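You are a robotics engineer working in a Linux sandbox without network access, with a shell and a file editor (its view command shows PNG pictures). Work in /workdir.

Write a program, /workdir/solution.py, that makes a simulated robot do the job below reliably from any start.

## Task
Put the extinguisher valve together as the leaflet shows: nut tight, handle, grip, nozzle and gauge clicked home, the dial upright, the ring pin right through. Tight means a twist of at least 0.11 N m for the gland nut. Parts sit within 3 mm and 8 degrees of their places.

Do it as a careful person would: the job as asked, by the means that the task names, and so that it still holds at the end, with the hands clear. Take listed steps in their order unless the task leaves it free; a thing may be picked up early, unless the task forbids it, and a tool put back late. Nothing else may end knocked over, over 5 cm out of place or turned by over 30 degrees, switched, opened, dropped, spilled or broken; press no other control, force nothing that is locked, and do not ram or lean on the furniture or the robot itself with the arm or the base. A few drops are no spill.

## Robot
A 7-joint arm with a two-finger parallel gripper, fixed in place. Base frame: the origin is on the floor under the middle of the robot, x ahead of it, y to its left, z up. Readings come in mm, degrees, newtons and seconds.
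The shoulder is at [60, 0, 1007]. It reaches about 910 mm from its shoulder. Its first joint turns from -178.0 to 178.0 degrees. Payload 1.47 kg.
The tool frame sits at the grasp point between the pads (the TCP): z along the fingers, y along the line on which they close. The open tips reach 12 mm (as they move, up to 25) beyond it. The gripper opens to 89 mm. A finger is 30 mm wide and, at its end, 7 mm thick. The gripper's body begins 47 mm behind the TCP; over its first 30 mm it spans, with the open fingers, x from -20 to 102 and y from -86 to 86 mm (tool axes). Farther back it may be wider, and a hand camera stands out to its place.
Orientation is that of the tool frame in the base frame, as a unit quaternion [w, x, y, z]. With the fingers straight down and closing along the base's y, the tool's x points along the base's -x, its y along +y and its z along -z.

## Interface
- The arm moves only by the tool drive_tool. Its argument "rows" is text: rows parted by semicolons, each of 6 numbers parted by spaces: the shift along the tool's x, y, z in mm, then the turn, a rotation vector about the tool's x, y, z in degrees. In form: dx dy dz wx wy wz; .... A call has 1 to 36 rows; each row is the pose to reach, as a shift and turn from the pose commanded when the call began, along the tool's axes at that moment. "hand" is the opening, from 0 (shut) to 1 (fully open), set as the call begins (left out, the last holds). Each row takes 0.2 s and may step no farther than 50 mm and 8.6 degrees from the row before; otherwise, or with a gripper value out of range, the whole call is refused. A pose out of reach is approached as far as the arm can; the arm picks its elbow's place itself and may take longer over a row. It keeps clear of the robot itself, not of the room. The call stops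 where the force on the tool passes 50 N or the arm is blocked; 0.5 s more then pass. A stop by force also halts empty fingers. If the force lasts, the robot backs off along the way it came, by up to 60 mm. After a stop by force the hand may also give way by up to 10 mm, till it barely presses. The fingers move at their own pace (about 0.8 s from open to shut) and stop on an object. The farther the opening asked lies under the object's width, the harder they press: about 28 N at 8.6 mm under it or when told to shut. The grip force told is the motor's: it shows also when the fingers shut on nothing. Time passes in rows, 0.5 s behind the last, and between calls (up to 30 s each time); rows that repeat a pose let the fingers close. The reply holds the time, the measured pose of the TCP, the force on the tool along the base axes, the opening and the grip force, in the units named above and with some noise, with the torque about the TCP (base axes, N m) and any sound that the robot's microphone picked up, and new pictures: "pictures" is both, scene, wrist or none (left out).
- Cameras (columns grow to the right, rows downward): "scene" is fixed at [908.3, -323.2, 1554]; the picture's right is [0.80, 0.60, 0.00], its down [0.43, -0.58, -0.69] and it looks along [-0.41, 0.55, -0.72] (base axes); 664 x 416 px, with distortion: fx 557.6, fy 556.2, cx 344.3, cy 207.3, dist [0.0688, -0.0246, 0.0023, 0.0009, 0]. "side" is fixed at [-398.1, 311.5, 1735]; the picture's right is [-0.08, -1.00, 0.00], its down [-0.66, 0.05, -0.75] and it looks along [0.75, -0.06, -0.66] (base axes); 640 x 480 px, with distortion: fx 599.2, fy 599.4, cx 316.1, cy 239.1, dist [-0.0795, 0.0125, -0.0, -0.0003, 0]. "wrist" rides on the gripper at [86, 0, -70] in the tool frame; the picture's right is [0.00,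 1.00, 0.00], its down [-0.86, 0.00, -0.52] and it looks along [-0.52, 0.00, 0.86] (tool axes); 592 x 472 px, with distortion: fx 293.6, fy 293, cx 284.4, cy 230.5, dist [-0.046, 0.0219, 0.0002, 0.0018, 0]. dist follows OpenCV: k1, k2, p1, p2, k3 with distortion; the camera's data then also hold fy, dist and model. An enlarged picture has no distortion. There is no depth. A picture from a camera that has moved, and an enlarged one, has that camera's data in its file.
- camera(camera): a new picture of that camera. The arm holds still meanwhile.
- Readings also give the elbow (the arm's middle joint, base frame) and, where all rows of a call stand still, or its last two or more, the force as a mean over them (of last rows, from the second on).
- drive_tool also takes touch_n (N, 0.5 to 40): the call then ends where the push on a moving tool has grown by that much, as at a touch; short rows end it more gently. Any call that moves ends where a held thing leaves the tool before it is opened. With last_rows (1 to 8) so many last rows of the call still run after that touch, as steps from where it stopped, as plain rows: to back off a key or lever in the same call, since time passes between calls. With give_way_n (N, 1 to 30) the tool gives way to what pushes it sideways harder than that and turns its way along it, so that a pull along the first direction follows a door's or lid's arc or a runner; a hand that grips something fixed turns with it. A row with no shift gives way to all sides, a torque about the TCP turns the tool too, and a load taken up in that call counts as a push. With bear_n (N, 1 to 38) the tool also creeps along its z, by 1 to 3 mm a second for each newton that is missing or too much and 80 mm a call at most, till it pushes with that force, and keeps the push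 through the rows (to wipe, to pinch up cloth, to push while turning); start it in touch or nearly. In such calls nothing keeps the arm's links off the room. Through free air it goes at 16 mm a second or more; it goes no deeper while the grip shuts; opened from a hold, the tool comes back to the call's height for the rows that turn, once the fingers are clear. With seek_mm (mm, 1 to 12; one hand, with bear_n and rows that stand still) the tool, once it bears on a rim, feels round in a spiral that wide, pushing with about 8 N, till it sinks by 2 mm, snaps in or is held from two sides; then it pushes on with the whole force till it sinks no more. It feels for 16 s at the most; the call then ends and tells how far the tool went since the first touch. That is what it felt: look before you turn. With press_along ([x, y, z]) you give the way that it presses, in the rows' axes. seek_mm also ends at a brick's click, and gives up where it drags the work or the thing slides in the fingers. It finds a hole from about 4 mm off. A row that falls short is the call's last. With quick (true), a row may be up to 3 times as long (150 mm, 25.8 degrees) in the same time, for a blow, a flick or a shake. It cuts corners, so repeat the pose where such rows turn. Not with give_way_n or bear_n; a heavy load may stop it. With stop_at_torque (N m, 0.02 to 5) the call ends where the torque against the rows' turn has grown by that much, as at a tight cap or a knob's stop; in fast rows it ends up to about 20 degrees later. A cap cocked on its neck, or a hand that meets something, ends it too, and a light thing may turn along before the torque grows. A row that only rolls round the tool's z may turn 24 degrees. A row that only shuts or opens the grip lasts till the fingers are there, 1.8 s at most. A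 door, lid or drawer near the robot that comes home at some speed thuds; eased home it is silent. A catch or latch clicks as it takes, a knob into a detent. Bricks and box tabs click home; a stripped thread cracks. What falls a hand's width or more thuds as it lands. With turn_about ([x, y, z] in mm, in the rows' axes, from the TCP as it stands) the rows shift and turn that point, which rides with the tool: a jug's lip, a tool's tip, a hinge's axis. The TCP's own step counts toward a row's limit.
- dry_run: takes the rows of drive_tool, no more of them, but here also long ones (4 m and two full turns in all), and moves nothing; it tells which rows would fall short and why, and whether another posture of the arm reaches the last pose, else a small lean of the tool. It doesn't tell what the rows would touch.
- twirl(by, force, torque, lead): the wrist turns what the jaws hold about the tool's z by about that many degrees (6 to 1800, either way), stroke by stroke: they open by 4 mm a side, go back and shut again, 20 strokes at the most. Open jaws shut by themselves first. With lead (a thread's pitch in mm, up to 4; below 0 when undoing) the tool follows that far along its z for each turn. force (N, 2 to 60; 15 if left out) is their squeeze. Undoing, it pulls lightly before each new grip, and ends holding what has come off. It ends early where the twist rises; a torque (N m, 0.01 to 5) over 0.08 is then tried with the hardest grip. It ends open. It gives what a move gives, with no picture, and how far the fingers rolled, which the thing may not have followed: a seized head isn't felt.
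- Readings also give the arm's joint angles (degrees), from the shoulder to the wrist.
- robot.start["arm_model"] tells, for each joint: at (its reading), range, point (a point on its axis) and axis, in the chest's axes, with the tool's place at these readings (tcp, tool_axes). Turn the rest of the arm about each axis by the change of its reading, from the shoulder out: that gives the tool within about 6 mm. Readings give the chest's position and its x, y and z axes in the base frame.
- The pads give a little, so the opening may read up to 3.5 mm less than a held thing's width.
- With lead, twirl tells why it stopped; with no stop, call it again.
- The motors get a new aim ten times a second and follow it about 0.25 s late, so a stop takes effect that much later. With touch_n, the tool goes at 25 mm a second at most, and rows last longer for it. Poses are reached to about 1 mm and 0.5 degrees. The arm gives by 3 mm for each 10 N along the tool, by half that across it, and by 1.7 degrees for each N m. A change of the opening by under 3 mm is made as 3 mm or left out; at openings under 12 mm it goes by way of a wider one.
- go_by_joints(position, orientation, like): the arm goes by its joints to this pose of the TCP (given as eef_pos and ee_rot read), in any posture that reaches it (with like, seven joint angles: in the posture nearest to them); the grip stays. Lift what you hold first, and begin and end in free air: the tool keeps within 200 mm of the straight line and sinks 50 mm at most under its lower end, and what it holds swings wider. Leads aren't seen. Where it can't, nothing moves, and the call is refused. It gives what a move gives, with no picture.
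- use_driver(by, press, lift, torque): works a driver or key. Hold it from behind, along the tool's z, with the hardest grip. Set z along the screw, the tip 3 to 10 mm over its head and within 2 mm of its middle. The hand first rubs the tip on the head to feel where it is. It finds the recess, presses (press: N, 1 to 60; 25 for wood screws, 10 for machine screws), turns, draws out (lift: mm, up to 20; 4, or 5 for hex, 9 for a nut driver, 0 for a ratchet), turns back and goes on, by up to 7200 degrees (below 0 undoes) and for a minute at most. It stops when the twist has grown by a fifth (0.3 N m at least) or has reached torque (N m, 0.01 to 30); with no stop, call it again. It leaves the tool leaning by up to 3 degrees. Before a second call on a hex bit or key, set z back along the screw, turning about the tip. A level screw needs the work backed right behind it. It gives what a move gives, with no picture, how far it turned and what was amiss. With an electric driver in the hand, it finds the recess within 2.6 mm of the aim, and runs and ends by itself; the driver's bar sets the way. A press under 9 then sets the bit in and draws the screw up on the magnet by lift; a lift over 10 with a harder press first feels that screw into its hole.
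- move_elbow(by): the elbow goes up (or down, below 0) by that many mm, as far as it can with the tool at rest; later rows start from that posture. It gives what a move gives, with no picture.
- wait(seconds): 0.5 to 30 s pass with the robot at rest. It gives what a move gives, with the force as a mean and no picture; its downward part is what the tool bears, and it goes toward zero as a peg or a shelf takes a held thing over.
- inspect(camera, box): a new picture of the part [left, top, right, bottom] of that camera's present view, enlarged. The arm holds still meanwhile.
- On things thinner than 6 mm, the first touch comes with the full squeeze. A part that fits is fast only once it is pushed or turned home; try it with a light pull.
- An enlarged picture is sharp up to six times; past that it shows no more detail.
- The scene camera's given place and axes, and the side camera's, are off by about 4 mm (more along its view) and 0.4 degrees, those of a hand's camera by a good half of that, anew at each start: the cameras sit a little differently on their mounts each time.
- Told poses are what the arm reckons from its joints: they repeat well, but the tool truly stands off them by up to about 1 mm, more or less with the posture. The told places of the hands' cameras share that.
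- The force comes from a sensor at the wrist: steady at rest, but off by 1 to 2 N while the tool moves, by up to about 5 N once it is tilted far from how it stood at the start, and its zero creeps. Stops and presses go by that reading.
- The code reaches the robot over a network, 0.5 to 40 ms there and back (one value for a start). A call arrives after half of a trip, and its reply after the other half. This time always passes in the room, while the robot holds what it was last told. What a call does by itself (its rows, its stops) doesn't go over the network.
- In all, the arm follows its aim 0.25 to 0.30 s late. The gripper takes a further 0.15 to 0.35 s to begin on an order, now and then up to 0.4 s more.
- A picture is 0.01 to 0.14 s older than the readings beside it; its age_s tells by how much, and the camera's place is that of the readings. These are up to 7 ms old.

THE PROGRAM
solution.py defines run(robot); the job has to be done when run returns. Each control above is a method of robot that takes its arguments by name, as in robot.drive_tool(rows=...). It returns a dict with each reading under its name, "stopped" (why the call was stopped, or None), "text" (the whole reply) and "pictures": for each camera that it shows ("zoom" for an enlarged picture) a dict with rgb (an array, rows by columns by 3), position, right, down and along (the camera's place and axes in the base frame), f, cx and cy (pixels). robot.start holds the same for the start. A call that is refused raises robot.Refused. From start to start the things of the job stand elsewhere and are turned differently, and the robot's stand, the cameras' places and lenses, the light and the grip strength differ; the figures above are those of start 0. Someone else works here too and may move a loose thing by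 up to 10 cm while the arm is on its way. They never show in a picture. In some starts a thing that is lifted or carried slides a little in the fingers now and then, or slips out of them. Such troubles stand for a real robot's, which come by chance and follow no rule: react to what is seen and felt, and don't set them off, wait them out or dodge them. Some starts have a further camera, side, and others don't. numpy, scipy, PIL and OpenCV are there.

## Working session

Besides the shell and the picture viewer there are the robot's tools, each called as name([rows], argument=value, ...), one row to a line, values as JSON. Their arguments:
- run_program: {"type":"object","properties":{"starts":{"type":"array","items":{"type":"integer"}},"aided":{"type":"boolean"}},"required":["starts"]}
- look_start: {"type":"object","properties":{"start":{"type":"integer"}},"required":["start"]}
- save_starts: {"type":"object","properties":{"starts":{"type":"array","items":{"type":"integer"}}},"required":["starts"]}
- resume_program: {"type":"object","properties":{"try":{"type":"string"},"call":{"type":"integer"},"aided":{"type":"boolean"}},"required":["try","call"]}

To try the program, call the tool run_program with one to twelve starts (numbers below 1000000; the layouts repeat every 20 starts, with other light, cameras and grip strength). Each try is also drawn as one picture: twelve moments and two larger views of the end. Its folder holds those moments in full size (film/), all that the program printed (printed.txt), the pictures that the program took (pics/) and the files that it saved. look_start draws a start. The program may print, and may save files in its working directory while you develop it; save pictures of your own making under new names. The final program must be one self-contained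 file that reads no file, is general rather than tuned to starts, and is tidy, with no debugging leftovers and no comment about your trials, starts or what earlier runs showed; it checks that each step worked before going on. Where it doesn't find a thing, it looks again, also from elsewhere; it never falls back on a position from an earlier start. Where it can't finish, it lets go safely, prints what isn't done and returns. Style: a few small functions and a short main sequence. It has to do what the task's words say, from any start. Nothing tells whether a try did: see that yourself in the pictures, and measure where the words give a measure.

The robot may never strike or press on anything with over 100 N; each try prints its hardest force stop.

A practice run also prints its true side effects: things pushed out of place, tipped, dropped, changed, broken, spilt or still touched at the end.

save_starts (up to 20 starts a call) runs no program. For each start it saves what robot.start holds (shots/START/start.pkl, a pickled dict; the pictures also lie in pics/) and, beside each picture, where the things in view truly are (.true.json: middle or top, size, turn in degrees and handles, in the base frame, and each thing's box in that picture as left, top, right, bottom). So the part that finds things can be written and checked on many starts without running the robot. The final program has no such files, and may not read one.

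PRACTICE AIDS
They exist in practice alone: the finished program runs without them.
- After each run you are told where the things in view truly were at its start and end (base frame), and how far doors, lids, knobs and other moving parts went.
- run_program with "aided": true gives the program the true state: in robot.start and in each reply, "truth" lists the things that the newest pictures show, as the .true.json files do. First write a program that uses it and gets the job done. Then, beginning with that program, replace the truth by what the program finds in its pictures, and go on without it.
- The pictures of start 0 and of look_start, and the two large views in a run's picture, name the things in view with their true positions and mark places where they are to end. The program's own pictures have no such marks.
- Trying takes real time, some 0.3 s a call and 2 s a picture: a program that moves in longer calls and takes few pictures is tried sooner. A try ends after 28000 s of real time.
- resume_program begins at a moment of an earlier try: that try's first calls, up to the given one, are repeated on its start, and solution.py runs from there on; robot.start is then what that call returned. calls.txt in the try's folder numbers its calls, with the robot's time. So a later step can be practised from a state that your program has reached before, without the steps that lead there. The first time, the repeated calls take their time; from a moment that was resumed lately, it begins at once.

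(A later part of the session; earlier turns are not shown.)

```bash
cd /workdir && ls && wc -l src/*.py
```

```text
__pycache__
dev
pics
runs
shots
solution.py
src
start0
v
  244 src/1_geometry.py
  134 src/2_models.py
  247 src/3_vision.py
  185 src/4_arm.py
  141 src/5_parts.py
  122 src/6_cell.py
  224 src/7_find.py
  119 src/8_plan.py
  316 src/9_job.py
 1732 total
```

```bash
cd /workdir && cat src/9_job.py
```

```text
# ---------------------------------------------------------------- handling

def go_near(cell, T, q, offset):
    """Travel to the pose that lies by an offset beside T, in the posture akin to q."""
    near = shift(offset) @ T
    postures, reached = cell.chain.solve([near], q)
    if not reached[0]:
        raise Trouble("the way to a hold is out of reach")
    cell.travel(near, postures[0], touch_n=8)


def perched(cell, part):
    return part.pose is not None and bottom(part.shape, part.pose) > cell.table + 35


def take(cell, part):
    """Grip the part as planned, after a last look, and lift it or draw it off the valve."""
    plan, width = part.plan, part.plan.group.width
    T = plan.poses[0] @ plan.grasp
    cell.fingers(width + MARGIN)
    go_near(cell, T, plan.postures[0], -45 * T[:3, 2])
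    view = cell.picture(apply(plan.poses[0], part.shape.middle), part.shape.radius + 15)
    starts = [shift(d) @ plan.poses[0] for d in (0 * Z, *2.5 * around(Z, 4))]
    seen, score = best_match(part.shape, starts, [view], (1.2, 1.2, .5, .3, .3, 1.5), cell.things(part))
    note("pregrasp", part, seen, score, plan.poses[0])
    if score < .42:
        raise Trouble(f"the {part.name} is no longer where it was")
    T = seen @ plan.grasp
    cell.home_in(T @ shift(-30 * Z))
    if cell.advance(T[:3, 2], 30, touch_n=4) > 3:
        raise Trouble(f"the fingers met something at the {part.name}")
    if part.name == "ring pin" and not plan.group.seats:       # lying flat, it is caught only with the tips right down
        cell.lower(2)
    cell.fingers(0)
    if not max(2, width - 3.5) < cell.opening < width + 2.5:
        cell.fingers(width + MARGIN)
        raise Trouble(f"the {part.name} was not gripped properly")
    cell.held, cell.in_hand = part, inv(plan.grasp @ nudge(twist(inv(T) @ cell.T) * [1, 0, 1, 0, 1, 0]))
    cell.advance(*((-cell.way(part), part.lead) if perched(cell, part) else (Z, 25)))


def let_go(cell):
    """Open the fingers a little and draw them back."""
    cell.held.pose, cell.held = cell.carried, None
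    cell.line(cell.T, opening=cell.opening + MARGIN)
    cell.advance(cell.T[:3, 2], -40)


def measure_hold(cell, view):
    """Find how the held part sits between the pads now: it may have slid on the way. False if it is not made out."""
    part, pads = cell.held, cell.T @ shift(15 * Z)
    T, score = matched(part.shape, cell.carried, [view], (1.5, .4, 1.5, part.wobble, 1.5, part.wobble), cell.things(), pads)
    note("inhand", part, T, score, cell.carried)
    cell.in_hand = inv(cell.T) @ T
    return score > .42


def set_down(cell, goal, posture):
    """Put the held part on the bench or into the holder, in that pose."""
    part = cell.held
    go_near(cell, goal @ inv(cell.in_hand), posture, 22 * Z)
    measure_hold(cell, cell.picture(apply(cell.carried, part.shape.middle), part.shape.radius + 15))
    cell.home_in(shift(20 * Z) @ goal @ inv(cell.in_hand))
    if cell.lower(22) > 7:
        raise Trouble(f"the {part.name} met something as it was set down")
    let_go(cell)
    part.pose = goal


def hemmed_in(cell, part):
    return bottom(part.shape, part.pose) < cell.table + 3 and clearance(part.shape, part.pose, cell.things(part)) < 10


def draw_clear(cell, part):
    """Draw a part towards free room, with the shut finger tips on its top."""
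    note("DRAG")
    top, hand, ways, others = foremost(part.shape, part.pose, Z), hand_shape(0), 25 * around(Z, 16), cell.things(part)
    room = clearances(part.shape, part.pose, ways, others, 25) + clearances(part.shape, part.pose, ways / 2, others, 2)
    way = ways[np.argmax(room - 25 * (cell.from_edge(top + 2 * ways) < 20) - ways @ unit(top - cell.chain.shoulder) / 10)]
    leans = [SAME] + [turn(axis, lean) for axis in around(Z, 8) for lean in (20, 40, 55)]
    turns = [L @ turn(X, 180) @ S for L in leans for S in spins(30)]
    goals = [shift(top - foremost(hand, R, -Z)) @ R for R in turns]
    postures, strain = cell.chain.postures(goals, cell.table)
    path = np.array([20 * Z, 10 * Z, 0 * Z, way / 2, way, way + 15 * Z, way + 30 * Z])
    gaps = np.array([clearances(hand, T, path, others, 10).min() if np.isfinite(s) else 0 for T, s in zip(goals, strain)])
    best = np.argmin(strain + [angle(R[:3, 2], -Z) / 20 for R in turns] - gaps + 100 * (gaps < 2))
    if gaps[best] < 2:
        raise Trouble(f"the fingers cannot get at the {part.name}")
    cell.fingers(0)
    go_near(cell, goals[best], postures[best], 20 * Z)
    cell.lower(24)
    cell.advance(-Z, 2.5)
    cell.line(shift(way) @ cell.aim, 3)
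    cell.advance(Z, 30)
    part.pose = None if perched(cell, part) else shift(way) @ part.pose


def put_back(cell, part):
    """Set the held part down the way it was taken up, on a free spot of the bench if one is handy."""
    taken = part.plan.poses[0]
    goals = [stood(part, S @ taken, spot) for spot in free_spots(cell, part) for S in spins(30)] + [taken]
    hands = [T @ inv(cell.in_hand) for T in goals]
    postures, strain = cell.chain.postures(hands, cell.table)
    best = np.argmin(strain - [cell.gap(T, 10) for T in hands] + 8 * (np.arange(len(goals)) == len(goals) - 1))
    set_down(cell, goals[best], postures[best])


def recover(cell):
    """Put back what is held, and get the hand clear of everything."""
    with suppress(Trouble):
        if cell.held:
            put_back(cell, cell.held)
    with suppress(Trouble):
        if cell.held:
            cell.lower(cell.lowest(cell.T))
            let_go(cell)
        elif min(cell.gap(cell.T, 15), cell.lowest(cell.T)) < 15:
            cell.line(cell.T @ shift(-35 * Z), 15, 1)


# ---------------------------------------------------------------- assembling

def valve_seen(cell, view):
    """Where a picture shows the valve; the arm and the camera are a little off in each posture."""
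    return fit(BODY, cell.valve, [view], (1.3, 1.3, 1.3, .2, .2, .3), cell.things()[1:] + cell.moving(cell.T)[1:])[0]


def line_up(cell, part, way):
    """Line the held part up before its seat by sight. Returns its pose at the seat."""
    before, goal = shift(-part.lead * way), part.plan.poses[1]
    cell.line(before @ goal @ inv(cell.in_hand), 15, 1)
    view = cell.picture((apply(cell.carried, part.shape.middle) + apply(cell.valve, 70 * Z)) / 2, 70)
    seen = measure_hold(cell, view)
    goal = valve_seen(cell, view) @ inv(cell.valve) @ goal
    note("host", None, goal, 0, part.plan.poses[1])
    if not seen or clearance(hand_shape(round(cell.opening)), goal @ inv(cell.in_hand), cell.things(), 1) < -.5:
        raise Trouble(f"the {part.name} has slid too far in the fingers")
    cell.home_in(before @ goal @ inv(cell.in_hand))
    return goal


def slide_in(cell, part, goal, way):
    """Move the held part to its seat, feeling for the opening where it catches, and click it in.

    Rubbing round on the rim would turn the nozzle in the fingers, so that one is only touched to it here and there.
    """
    def left():
        return (goal - cell.carried)[:3, 3] @ way

    idle, cell.clicked = cell.force, False
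    for again in range(3):
        if again and part.name == "nozzle":
            cell.probe(way)
        elif again:
            cell.seek(way)
        cell.advance(way, max(0, left() + 6), touch_n=part.touch)
        note("left %.1f" % left())
        if left() < part.entered:
            if part.clicks:
                cell.press(way, left() + 3, 40, idle)
                note("pressed %.1f" % left())
            if cell.clicked or part.name != "grip":     # a grip that has not clicked would tip off
                return True
            break
    cell.advance(way, left() - part.lead)
    return False


def insert(cell, part):
    way = cell.way(part)
    go_near(cell, part.plan.poses[1] @ inv(cell.in_hand), part.plan.postures[1], -part.lead * way)
    if not any(slide_in(cell, part, line_up(cell, part, way), way) for _ in range(2)):
        raise Trouble(f"the {part.name} did not go in")
    part.placed = True
    let_go(cell)
    return cell.clicked


def push_home(cell, part):
    """Press on the back of a placed part with the finger tips. True if it clicks or is felt to be all the way in."""
    way, plan, goal = cell.way(part), part.seating, part.seating.poses[1]
    opening = 8 if part.name == "gauge" else max(0, plan.group.width - 10)
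    hand = pose((goal @ plan.grasp)[:3, :3])
    leading_edge = apply(hand, (np.clip(150 * way @ hand[:3, 0], -15, 15), 0, tip_reach(opening)))
    T = shift(apply(goal, part.shape.cloud[:, 2].max() * Z) - leading_edge) @ hand
    cell.fingers(opening)
    go_near(cell, T, plan.postures[1], -20 * way)
    cell.home_in(shift(-20 * way) @ T)
    idle, cell.clicked = cell.force, False
    left = cell.advance(way, 20, touch_n=4)
    note("tips at %.1f" % left)
    force = cell.press(way, left + 3 * part.clicks, 43 if part.clicks else 8, idle)
    left = (T - cell.T)[:3, 3] @ way
    cell.advance(way, -15)
    return cell.clicked or left < 1.5 and (force > 30 or not part.clicks)


def tighten(cell):
    """Grip the placed nut from above and screw it down until the twist rises."""
    goals = [cell.valve @ shift((98 + tip_reach(27)) * Z) @ turn(X, 180) @ S for S in spins(30)]
    postures, strain = cell.chain.postures(goals, cell.table)
    best = np.argmin(strain + (postures[:, 6] / 150) ** 2)
    cell.fingers(38)
    go_near(cell, goals[best], postures[best], 35 * Z)
    cell.home_in(shift(30 * Z) @ goals[best])
    if cell.advance(-Z, 30, touch_n=4) > 3:
        raise Trouble("the fingers met something at the nut")
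    tight = any("torque" in str(cell.call("twirl", by=720, force=20, torque=.2, lead=1.5)["stopped"]) for _ in range(3))
    cell.aim = cell.T
    cell.advance(Z, 45)
    return tight


def seat_views(cell, part, sides=((-50, 35), (50, 35))):
    """Pictures of a part's seat, each set right by the valve body in it."""
    middle = apply(part.seating.poses[1], part.shape.middle)
    views = [cell.look(middle, part.shape.radius + 40, *side, 220) for side in sides]
    for view in views:
        view.T = cell.valve @ inv(valve_seen(cell, view)) @ view.T
    return views


def find_perched(cell, part, views):
    """The pose in which the part hangs askew at its seat, or None."""
    way, seat, others = cell.way(part), part.seating.poses[1], cell.things(part)
    axes = frame(way, cell.valve[:3, :3] @ (X + Z), apply(seat, part.shape.middle))
    spots = apply(axes, np.vstack([grid(*[range(-15, 16, 3)] * 2, out) for out in np.arange(12, -part.lead, -3)]))
    upright, found = pose(seat[:3, :3]) @ shift(-part.shape.middle), []
    for lean in (0, 6, 12, 18, 24, 32, 42, 54, 66, 78, 90):
        poses = [turn((axes @ S)[:3, 0], lean) @ upright for S in spins(30 if lean else 360)]
        found += search(part.shape, poses, spots, views, 3, 1)
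    fits = [matched(part.shape, T, views, (3, 3, 3, 8, 8, 8), others) for _, T in sorted(found, key=lambda f: -f[0])[:5]]
    T, score = max(fits, key=lambda f: f[1], default=(None, 0))
    note("perched", part, T, score, seat)
    return T if score > .6 else None


def check_seat(cell, part):
    """Look whether the part is right home, or straight at its seat and worth a push, or has to be taken off again."""
    way, hidden = cell.way(part), part.settles > 20
    home = part.pose = shift(part.settles * way) @ part.seating.poses[1]
    views = seat_views(cell, part, [(0, 88)]) if hidden else seat_views(cell, part)
    starts = [shift(-out * way) @ home for out in ((0,) if hidden else (0, 4, 8))]
    T, score = best_match(part.shape, starts, views, (2, 2, 2, 3, 3, 3), [] if hidden else cell.things(part))
    note("final", part, T, score, home)
    off = max(norm(apply(T, part.shape.middle) - apply(home, part.shape.middle)), norm(twist(inv(home) @ T)[3:]) / 2.5)
    fast = part.secured or not (part.clicks or part.name == "gland nut")
    rim_bare = coloured(views, "bright", apply(cell.valve, 10 * around(Z, 24) + 99 * Z)).mean() < .05
    there = score > .52 and rim_bare if hidden else score > .45
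    part.home = there and fast and off < (4.5 if part.clicks else 2.5)
    part.placed = part.home or there and part.pushes < 2
    if not part.home:
        part.pose = T if part.placed else find_perched(cell, part, seat_views(cell, part) if hidden else views)


def advance_part(cell, part):
    """Bring the part one stage nearer to being home."""
    if part.placed:
        part.pushes += 1
        part.secured = tighten(cell) if part.name == "gland nut" else push_home(cell, part)
    else:
        if not perched(cell, part):
            locate(cell, part)
        part.plan, part.secured, part.pushes = choose_plan(cell, part), False, 0
        if not part.plan or part.plan.cost > 15 and hemmed_in(cell, part):
            return draw_clear(cell, part)
        note("plan", part)
        take(cell, part)
        if not part.plan.seating:
            return set_down(cell, part.plan.poses[1], part.plan.postures[1])
        part.seating = part.plan
        part.secured = insert(cell, part)
    check_seat(cell, part)


def install(cell, part):
    """Work on one part until it is home, putting right what goes wrong."""
    troubles = 0
    for _ in range(18):
        try:
            if part.pose is None and part.seating:
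                check_seat(cell, part)
            if part.home:
                return
            advance_part(cell, part)
        except Lost:
            raise
        except Trouble as trouble:
            print(f"{trouble}; trying again")
            recover(cell)
            troubles += 1
            if perched(cell, part):
                part.pose = None
            if part.plan:
                part.plan.group.costs = part.plan.group.costs + 1
            if troubles % 3 == 0 and not part.placed:
                take_stock(cell, 25 * (-1) ** troubles)
    raise Lost(f"the {part.name} could not be fitted")


def run(robot):
    cell = Cell(robot)
    parked = cell.T, cell.q
    try:
        find_valve(cell)
        take_stock(cell, 0)
        for part in cell.parts:
            install(cell, part)
        for part in cell.parts[4:-1]:       # see that the later steps have loosened nothing
            check_seat(cell, part)
            install(cell, part)
    except Trouble as trouble:
        print(f"Stopped: {trouble}. Not done: {', '.join(p.name for p in cell.parts if not p.home)}.")
        recover(cell)
    with suppress(Trouble):
        cell.travel(*parked)
```

```bash
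cd /workdir && cat src/1_geometry.py src/2_models.py
```

```text
"""Assemble the extinguisher valve in the leaflet's order.

Every thing is a small solid model, found by matching its edges in pictures of the wrist camera.
Grasps are chosen by checking the hand against those models and against the arm's reach.
Lengths are in mm, angles in degrees, poses are 4 x 4 matrices in the robot's base frame.
"""
from contextlib import suppress
from copy import copy
from dataclasses import dataclass, replace
from functools import cached_property, lru_cache, partial
from itertools import chain, product

import cv2
import numpy as np
from scipy.linalg import block_diag
from scipy.optimize import linear_sum_assignment
from scipy.spatial import ConvexHull
from scipy.spatial.transform import Rotation

X, Y, Z = np.eye(3)
SAME = np.eye(4)
COLOURS = ("blue", "red", "green", "gold", "dark", "bright", "wood")


class Trouble(Exception):
    """A step did not work out."""


class Refusal(Trouble):
    """The robot would not make a move."""


class Lost(Trouble):
    """Trying the step again would not help."""


# ---------------------------------------------------------------- poses

def norm(v):
    return np.sqrt(np.square(v).sum(-1))


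def unit(v):
    return np.asarray(v, float) / (norm(v)[..., None] + 1e-12)


def pose(R=np.eye(3), p=(0, 0, 0)):
    T = np.eye(4)
    T[:3, :3], T[:3, 3] = R, p
    return T


def shift(v):
    return pose(p=v)


def nudge(d):
    """Pose from a shift and a rotation vector."""
    return pose(Rotation.from_rotvec(d[3:], degrees=True).as_matrix(), d[:3])


def twist(T):
    """Shift and rotation vector of a pose."""
    return np.r_[T[:3, 3], Rotation.from_matrix(T[:3, :3]).as_rotvec(degrees=True)]


def turn(axis, angle):
    return nudge(np.r_[0, 0, 0, unit(axis) * angle])


def frame(z, x, p=(0, 0, 0)):
    z = unit(z)
    y = unit(np.cross(z, x))
    return pose(np.column_stack([np.cross(y, z), y, z]), p)


def inv(T):
    return pose(T[:3, :3].T, -T[:3, :3].T @ T[:3, 3])


def apply(T, points):
    return np.asarray(points) @ T[:3, :3].T + T[:3, 3]


def heading(azimuth, elevation=0):
    a, e = np.radians([azimuth, elevation])
    return np.array([np.cos(a) * np.cos(e), np.sin(a) * np.cos(e), np.sin(e)])


def angle(a, b):
    return np.degrees(np.arccos(np.clip(np.dot(unit(a), unit(b)), -1, 1)))


def spins(step, end=360):
    return [turn(Z, a) for a in np.arange(0, end, step)]


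def around(axis, count):
    F = frame(axis, np.eye(3)[np.argmin(np.abs(axis))])
    a = (np.arange(count) + .5) * 2 * np.pi / count
    return np.outer(np.cos(a), F[:3, 0]) + np.outer(np.sin(a), F[:3, 1])


def grid(xs, ys, z=0.):
    return np.array([(x, y, z) for x in xs for y in ys], float)


# ---------------------------------------------------------------- solid models

def rect(x0, x1, y0, y1, bevel=0):
    if not bevel:
        return [(x0, y0), (x1, y0), (x1, y1), (x0, y1)]
    return [(x0 + bevel, y0), (x1 - bevel, y0), (x1, y0 + bevel), (x1, y1 - bevel),
            (x1 - bevel, y1), (x0 + bevel, y1), (x0, y1 - bevel), (x0, y0 + bevel)]


class Shape:
    """Convex solids with the edges and colours that a camera sees of them."""

    def __init__(self, pitch=1.5):
        self.pitch = pitch
        self.edges = np.zeros((0, 8))      # point, tangent, radius of a round outline, its slope
        self.cloud = np.zeros((0, 3))
        self.solids = []
        self.painted, self.colours = np.zeros((0, 3)), np.zeros(0, int)

    def add(self, points, tangent, radius=0., slope=0.):
        for side in (1, -1) if np.any(radius) else (1,):
            one = side * np.ones(len(points))
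            rows = np.column_stack([points, np.broadcast_to(tangent, points.shape), one * radius, one * slope])
            self.edges = np.vstack([self.edges, rows])

    def line(self, a, b, r0=0., r1=0.):
        a, b = np.array(a, float), np.array(b, float)
        count = int(norm(b - a) / self.pitch)
        t = (np.arange(count) + .5) / max(count, 1)
        self.add(a + np.outer(t, b - a), unit(b - a), r0 + t * (r1 - r0), (r1 - r0) / norm(b - a))
        return self

    def path(self, *points):
            self.line(a, b)
        return self

    def circle(self, centre, axis, radius, tube=0.):
        out = around(axis, max(12, int(2 * np.pi * radius / self.pitch)))
        self.add(centre + radius * out, np.cross(axis, out), tube)
        if tube:
            self.cloud = np.vstack([self.cloud] + [centre + radius * out + tube * d for d in (out, axis, -axis)])
        return self

    def solid(self, foot, top):
        planes = ConvexHull(np.vstack([foot, top])).equations
        self.solids.append(planes[np.unique(planes.round(3), axis=0, return_index=True)[1]])
        ends = [(c, np.roll(c, 1, 0)) for c in (foot, top)] + [(foot, top)]
        lines = [np.linspace(a, b, int(norm(b - a) / (2.5 * self.pitch)) + 1, endpoint=False)
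                 for starts, stops in ends for a, b in zip(starts, stops)]
        self.cloud = np.vstack([self.cloud, (foot + top).mean(0) / 2] + lines)

    def prism(self, outline, low, high, axis=2):
        foot, top = (np.insert(np.array(outline, float), axis, v, axis=1) for v in (low, high))
        self.solid(foot, top)
        self.path(*foot, foot[0]).path(*top, top[0])
        for a, b in zip(foot, top):
            self.line(a, b)
        return self

    def cone(self, z0, r0, z1, r1, rims=(0, 1), origin=(0, 0, 0), axis=Z):
        ends = [(origin + axis * z0, r0), (origin + axis * z1, r1)]
        self.solid(*(c + r * around(axis, 14) for c, r in ends))
        self.line(ends[0][0], ends[1][0], r0, r1)
        for i in rims:
            self.circle(ends[i][0], axis, ends[i][1])
        return self

    def paint(self, colour, points):
        self.painted = np.vstack([self.painted, points])
        self.colours = np.r_[self.colours, [COLOURS.index(colour)] * len(points)]
        return self

    @cached_property
    def planes(self):
        most = max(map(len, self.solids))
        return np.array([np.resize(s, (most, 4)) for s in self.solids], np.float32).transpose(1, 0, 2)

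    @cached_property
    def middle(self):
        return (self.cloud.min(0) + self.cloud.max(0)) / 2

    @cached_property
    def radius(self):
        return norm(self.cloud - self.middle).max()

    def heights(self, points):
        """Height of each point over each face: faces x solids x points."""
        return self.planes[..., :3] @ points.T.astype(np.float32) + self.planes[..., 3:]

    def contains(self, points):
        return self.heights(points).max(0).min(0) < 0

    def distances(self, points, moves, within):
        """Least distance to the points, up to `within`, after each of some moves of them all."""
        reach = within + norm(moves).max()
        heights = self.heights(points[norm(points - self.middle) < self.radius + reach])
        solids, near = np.nonzero(heights.max(0) < reach)
        rises = self.planes[..., :3] @ moves.T.astype(np.float32)
        return (heights[:, solids, near, None] + rises[:, solids]).max(0).min(0, initial=within)

    def hides(self, points, eye, shrink):
        start = self.heights(points) + shrink
        rate = self.heights(eye[None]) + shrink - start
        t = -start / np.where(np.abs(rate) < 1e-6, 1e-6, rate)
        enter = np.maximum(np.where(rate < 0, t, 0).max(0), 0)
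        return (enter < np.where(rate >= 0, t, 1 - 18 / norm(eye - points)).min(0)).any(0)

    def outline(self, eye, most):
        edges = self.edges[np.linspace(0, len(self.edges) - 1, min(most, len(self.edges))).astype(int)]
        side = unit(np.cross(edges[:, 3:6], eye - edges[:, :3]))
        return edges[:, :3] + edges[:, 6:7] * side, edges[:, 3:6] + edges[:, 7:8] * side


def bottom(shape, T):
    return (shape.cloud @ T[2, :3]).min() + T[2, 3]


def foremost(shape, T, way):
    """The middle of what stands out farthest in a direction on a placed shape."""
    cloud = apply(T, shape.cloud)
    return cloud[cloud @ way > (cloud @ way).max() - 1].mean(0)


def clearances(shape, T, moves, others, within):
    """Least gap, up to `within`, between other placed shapes and a placed shape after each of some moves."""
    gaps = np.full(len(moves), float(within))
    for other, U in others:
        D = inv(U) @ T
        if norm(apply(D, shape.middle) - other.middle) < shape.radius + other.radius + within + norm(moves).max():
            gaps = np.minimum(gaps, other.distances(apply(D, shape.cloud), moves @ U[:3, :3], within))
            gaps = np.minimum(gaps, shape.distances(apply(inv(D), other.cloud), -moves @ T[:3, :3], within))
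    return gaps


def clearance(shape, T, others, within=30.):
    return clearances(shape, T, np.zeros((1, 3)), others, within)[0]
# ---------------------------------------------------------------- the hand and the things

FULL_OPENING = 89.
CAMERA = frame([-.5177, 0, .8555], Y, [86, 0, -70])


def tip_reach(opening):
    """How far the finger tips stand beyond the TCP: the fingers swing on links."""
    return np.sqrt(55 ** 2 - (opening / 2 - 8.8) ** 2) - 29.6


@lru_cache(None)
def hand_shape(opening, sweep=0):
    """The hand at an opening, with the room that its fingers take to open by `sweep` more."""
    shape, tip = Shape(4), tip_reach(opening)
    inner, outer, elbow = opening / 2, (opening + sweep) / 2, 52 + .385 * (opening + sweep)
    for k in (1, -1):
        shape.prism(rect(k * inner, k * (outer + 7), tip - 20, tip), -15, 15, 0)
        link = [(inner, tip - 20), (outer + 13, tip - 20), (outer + 20, tip - 42), (elbow, -38), (elbow, -62), (inner, -62)]
        shape.prism([(k * y, z) for y, z in link], -16, 16, 0)
    shape.pitch = 10
    shape.prism([(-20, -47), (20, -47), (38, -140), (-38, -140)], -52, 52, 1)
    shape.prism(rect(-62, -25, -130, -85), -20, 20, 1)
    shape.prism([(70, -79), (102, -60), (116, -85), (86, -104)], -18, 18, 1)
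    shape.prism([(90, -85), (98, -95), (38, -135), (30, -125)], -6, 6, 1)
    return shape.prism(rect(-50, 50, -50, 50, 29), -290, -140)


def body_shape():
    """The valve body on its jig: x towards the nozzle's port, the gauge's port towards -y."""
    shape = Shape(3).prism(rect(-49.6, 49.6, -39.7, 39.7), 0, 9.8).prism(rect(-71.9, 71.9, -11.9, 11.9), 0, 3.7)
    shape.pitch = 2
    shape.cone(10, 19, 35, 19, [1]).cone(35, 15.5, 45, 15.5, []).prism(rect(-20, 20, -18, 18, 3), 45, 77)
    shape.prism(rect(-15, 15, -14, 14, 1.5), 76, 87.5).cone(87, 11, 98.3, 11, [1]).circle(98.6 * Z, Z, 8.4)
    for axis, face in ((X, 30), (-Y, 28)):
        shape.cone(17, 9.5, face - .3, 9.5, [1], 60 * Z, axis).circle(60 * Z + (face - 1.4) * axis, axis, 4.8)
    shape.paint("blue", grid((-42, -25, 25, 42), (-15, 0, 15, 32), 10)).paint("blue", grid((-54, 54), (-8, 8), 4))
    return shape.paint("gold", [(0, -17.5, 72), (19.5, 0, 72), (0, 17.5, 60), (-19.5, 0, 60), (13, 0, 88), (-13, 0, 88)])


def holder_shape():
    """The parts' holder, with a peg at both ends because they are hard to tell apart."""
    shape = Shape(4).prism(rect(-55, 55, -85, 85, 4), 0, 17.8)
    for k in (1, -1):
        shape.solid(*((30 * k, 60 * k, z) + 4 * around(Z, 8) for z in (17, 25)))
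    return shape.paint("dark", grid((-47, 0, 47), (-77, -30, 30, 77), 18))


def leaflet_shape():
    """The leaflet on its stand, from the middle of its lower edge backwards."""
    shape = Shape(10).path((-210, 60, 105), (-210, 0, 0), (210, 0, 0), (210, 60, 105))
    shape.solid(*(np.array([(x, 0, 0), (x, 200, 0), (x, 165, 275), (x, 150, 275)]) for x in (-212, 212)))
    shape.paint("bright", grid(range(-200, 201, 25), (3,), 7))
    return shape.paint("wood", grid(range(-200, 201, 50), (-10,))).paint("wood", grid((-222, 222), (-5, 0, 5)))


def spring_shape():
    shape = Shape(1).cone(.5, 6.9, 23.5, 6.9).circle(.5 * Z, Z, 5.1).circle(23.5 * Z, Z, 5.1)
    shape.paint("bright", [6.9 * d + z * Z for z in (6, 12, 18) for d in around(Z, 10)])
    return shape.paint("bright", [6 * d + z * Z for z in (.5, 23.5) for d in around(Z, 8)])


def stem_shape():
    shape = Shape(1).cone(0, 4, 9, 4, [0]).cone(9, 7.8, 12.4, 7.8).cone(12.4, 7.9, 16, 7.9, [1])
    shape.cone(16, 4, 42.7, 4, []).cone(42.7, 4, 44, 2.8, [1])
    shape.paint("dark", 7.8 * around(Z, 8) + 10.5 * Z)
    return shape.paint("gold", [4 * d + z * Z for z in (22, 30, 38) for d in around(Z, 8)])


def nut_shape():
    shape = Shape(1.2).cone(0, 13.3, 16, 13.3).circle(16 * Z, Z, 4.9).circle(0 * Z, Z, 10.8)
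    return shape.paint("bright", [r * d + z * Z for r, z in ((9, 16), (13.3, 5), (13.3, 11), (12, 0)) for d in around(Z, 10)])


def bonnet_shape():
    """A part of the job next door that looks much like the nut."""
    shape = Shape(1.5).cone(0, 15.5, 18, 15.5).circle(18 * Z, Z, 4.2)
    return shape.paint("bright", 10 * around(Z, 8) + 18 * Z)


def handle_shape():
    shape = Shape(2).prism(rect(-20.9, 25, -18.6, 18.6), 0, 11.8).prism(rect(-89, -20.9, .5, 9.8), -9.4, 9.4, 1)
    cheek = [(-20.9, 11.8), (25, 11.8), (25, 48.3), (19.2, 54), (-15.1, 54), (-20.9, 48.3)]
    for k in (1, -1):
        shape.prism(cheek, 15.8 * k, 18.8 * k, 1).circle(np.array([-12, 18.8 * k, 42]), Y, 3)
        shape.paint("dark", [(x, 18.8 * k, z) for x in (-14, 2, 18) for z in (8, 28, 48)])
        shape.paint("dark", [(x, 9.4 * k, 5) for x in range(-84, -25, 11)])
    shape.paint("dark", grid(range(-84, -25, 11), (0,), 10))
    return shape.cone(-16, 3, 16, 3, [], (20, 0, 46.5), Y)


def grip_shape():
    """The notch's edges count double, since they tell which side is up."""
    core = [(-103, 3), (5, 3), (8.6, 12), (4.7, 15.9), (-35, 15.9), (-104.2, 8.8), (-106.8, 6.2)]
    flank = [(-106.6, 0), (8.4, 0), (8.2, 11), (4.1, 14.6), (-35, 14.6), (-103.6, 7.5), (-106.3, 5.2)]
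    shape = Shape(2).prism(core, -12.6, 12.6, 1).prism(flank, -13.9, 13.9, 1)
    for y in (-13.9, 13.9):
        x = 3.6 * np.sign(y)
        shape.path((x, y, 0), (x, -y, 0), (x, y, 0), (x, y, 3), (-x, y, 3), (-x, y, 0))
        shape.paint("red", [(x, y, 5) for x in range(-100, 0, 19)])
    for x in range(-100, 5, 20):
        shape.paint("red", grid((x,), (-9, 9), min(15.8, 19.7 + .1 * x))).paint("red", grid((x,), (-9, 9), 0))
    return shape


def pin_shape():
    """The rod's edges count double, since they alone tell which way the pin points."""
    shape = Shape(1.2).cone(0, 1.9, 45.3, 1.9, []).line(0 * Z, 45.3 * Z, 1.9, 1.9).circle(59.5 * Z, Y, 12.8, 1.5)
    return shape.paint("gold", 12.8 * around(Y, 12) + 59.5 * Z)


def gauge_shape():
    """The dial faces +z, with the green field towards +y."""
    shape = Shape(1.2).cone(0, 3.3, 1.2, 4.5).cone(1.2, 4.5, 9, 4.5, [1])
    shape.cone(9, 13.5, 10.5, 15, [0]).cone(10.5, 15, 23.5, 15).cone(23.5, 15, 25, 13.6, [1])
    dial = 25 * Z
    shape.path(*(dial + 11.4 * heading(a) for a in np.linspace(20, 160, 19)))
    for a in (20, 66.7, 113.3):
        shape.line(dial + 2.5 * heading(a), dial + 11 * heading(a))
    for colour, a in (("gold", 43), ("green", 90), ("red", 137)):
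        shape.paint(colour, [dial + 8 * heading(a - 7), dial + 8 * heading(a + 7)])
    shape.paint("bright", [dial + 7 * heading(a) for a in (230, 270, 310)]).paint("bright", 15 * around(Z, 12) + 17 * Z)
    return shape.paint("gold", [*4.5 * around(Z, 6) + 4 * Z, 0 * Z]).paint("bright", 10 * around(Z, 8) + 9 * Z)


def nozzle_shape():
    shape = Shape(1.2).cone(0, 3.2, 1.2, 4.4, [0]).cone(1.2, 4.4, 9, 4.4, []).cone(9, 8, 19, 8, [0])
    shape.cone(19, 8, 20.8, 6.8, []).cone(20.8, 6.8, 55.2, 11.5, [1]).circle(55.2 * Z, Z, 9.7)
    return shape.paint("dark", [r * d + z * Z for z, r in ((14, 8), (30, 8.1), (40, 9.4), (50, 10.8)) for d in around(Z, 7)])


BODY, HOLDER, LEAFLET = body_shape(), holder_shape(), leaflet_shape()
UPRIGHT = Shape(4).cone(10, 19, 45, 19).prism(rect(-20, 30, -28, 18, 5), 45, 77).cone(77, 16, 99, 11)
SOCKETS = grid((-30, 30), (-60, 0, 60))
```

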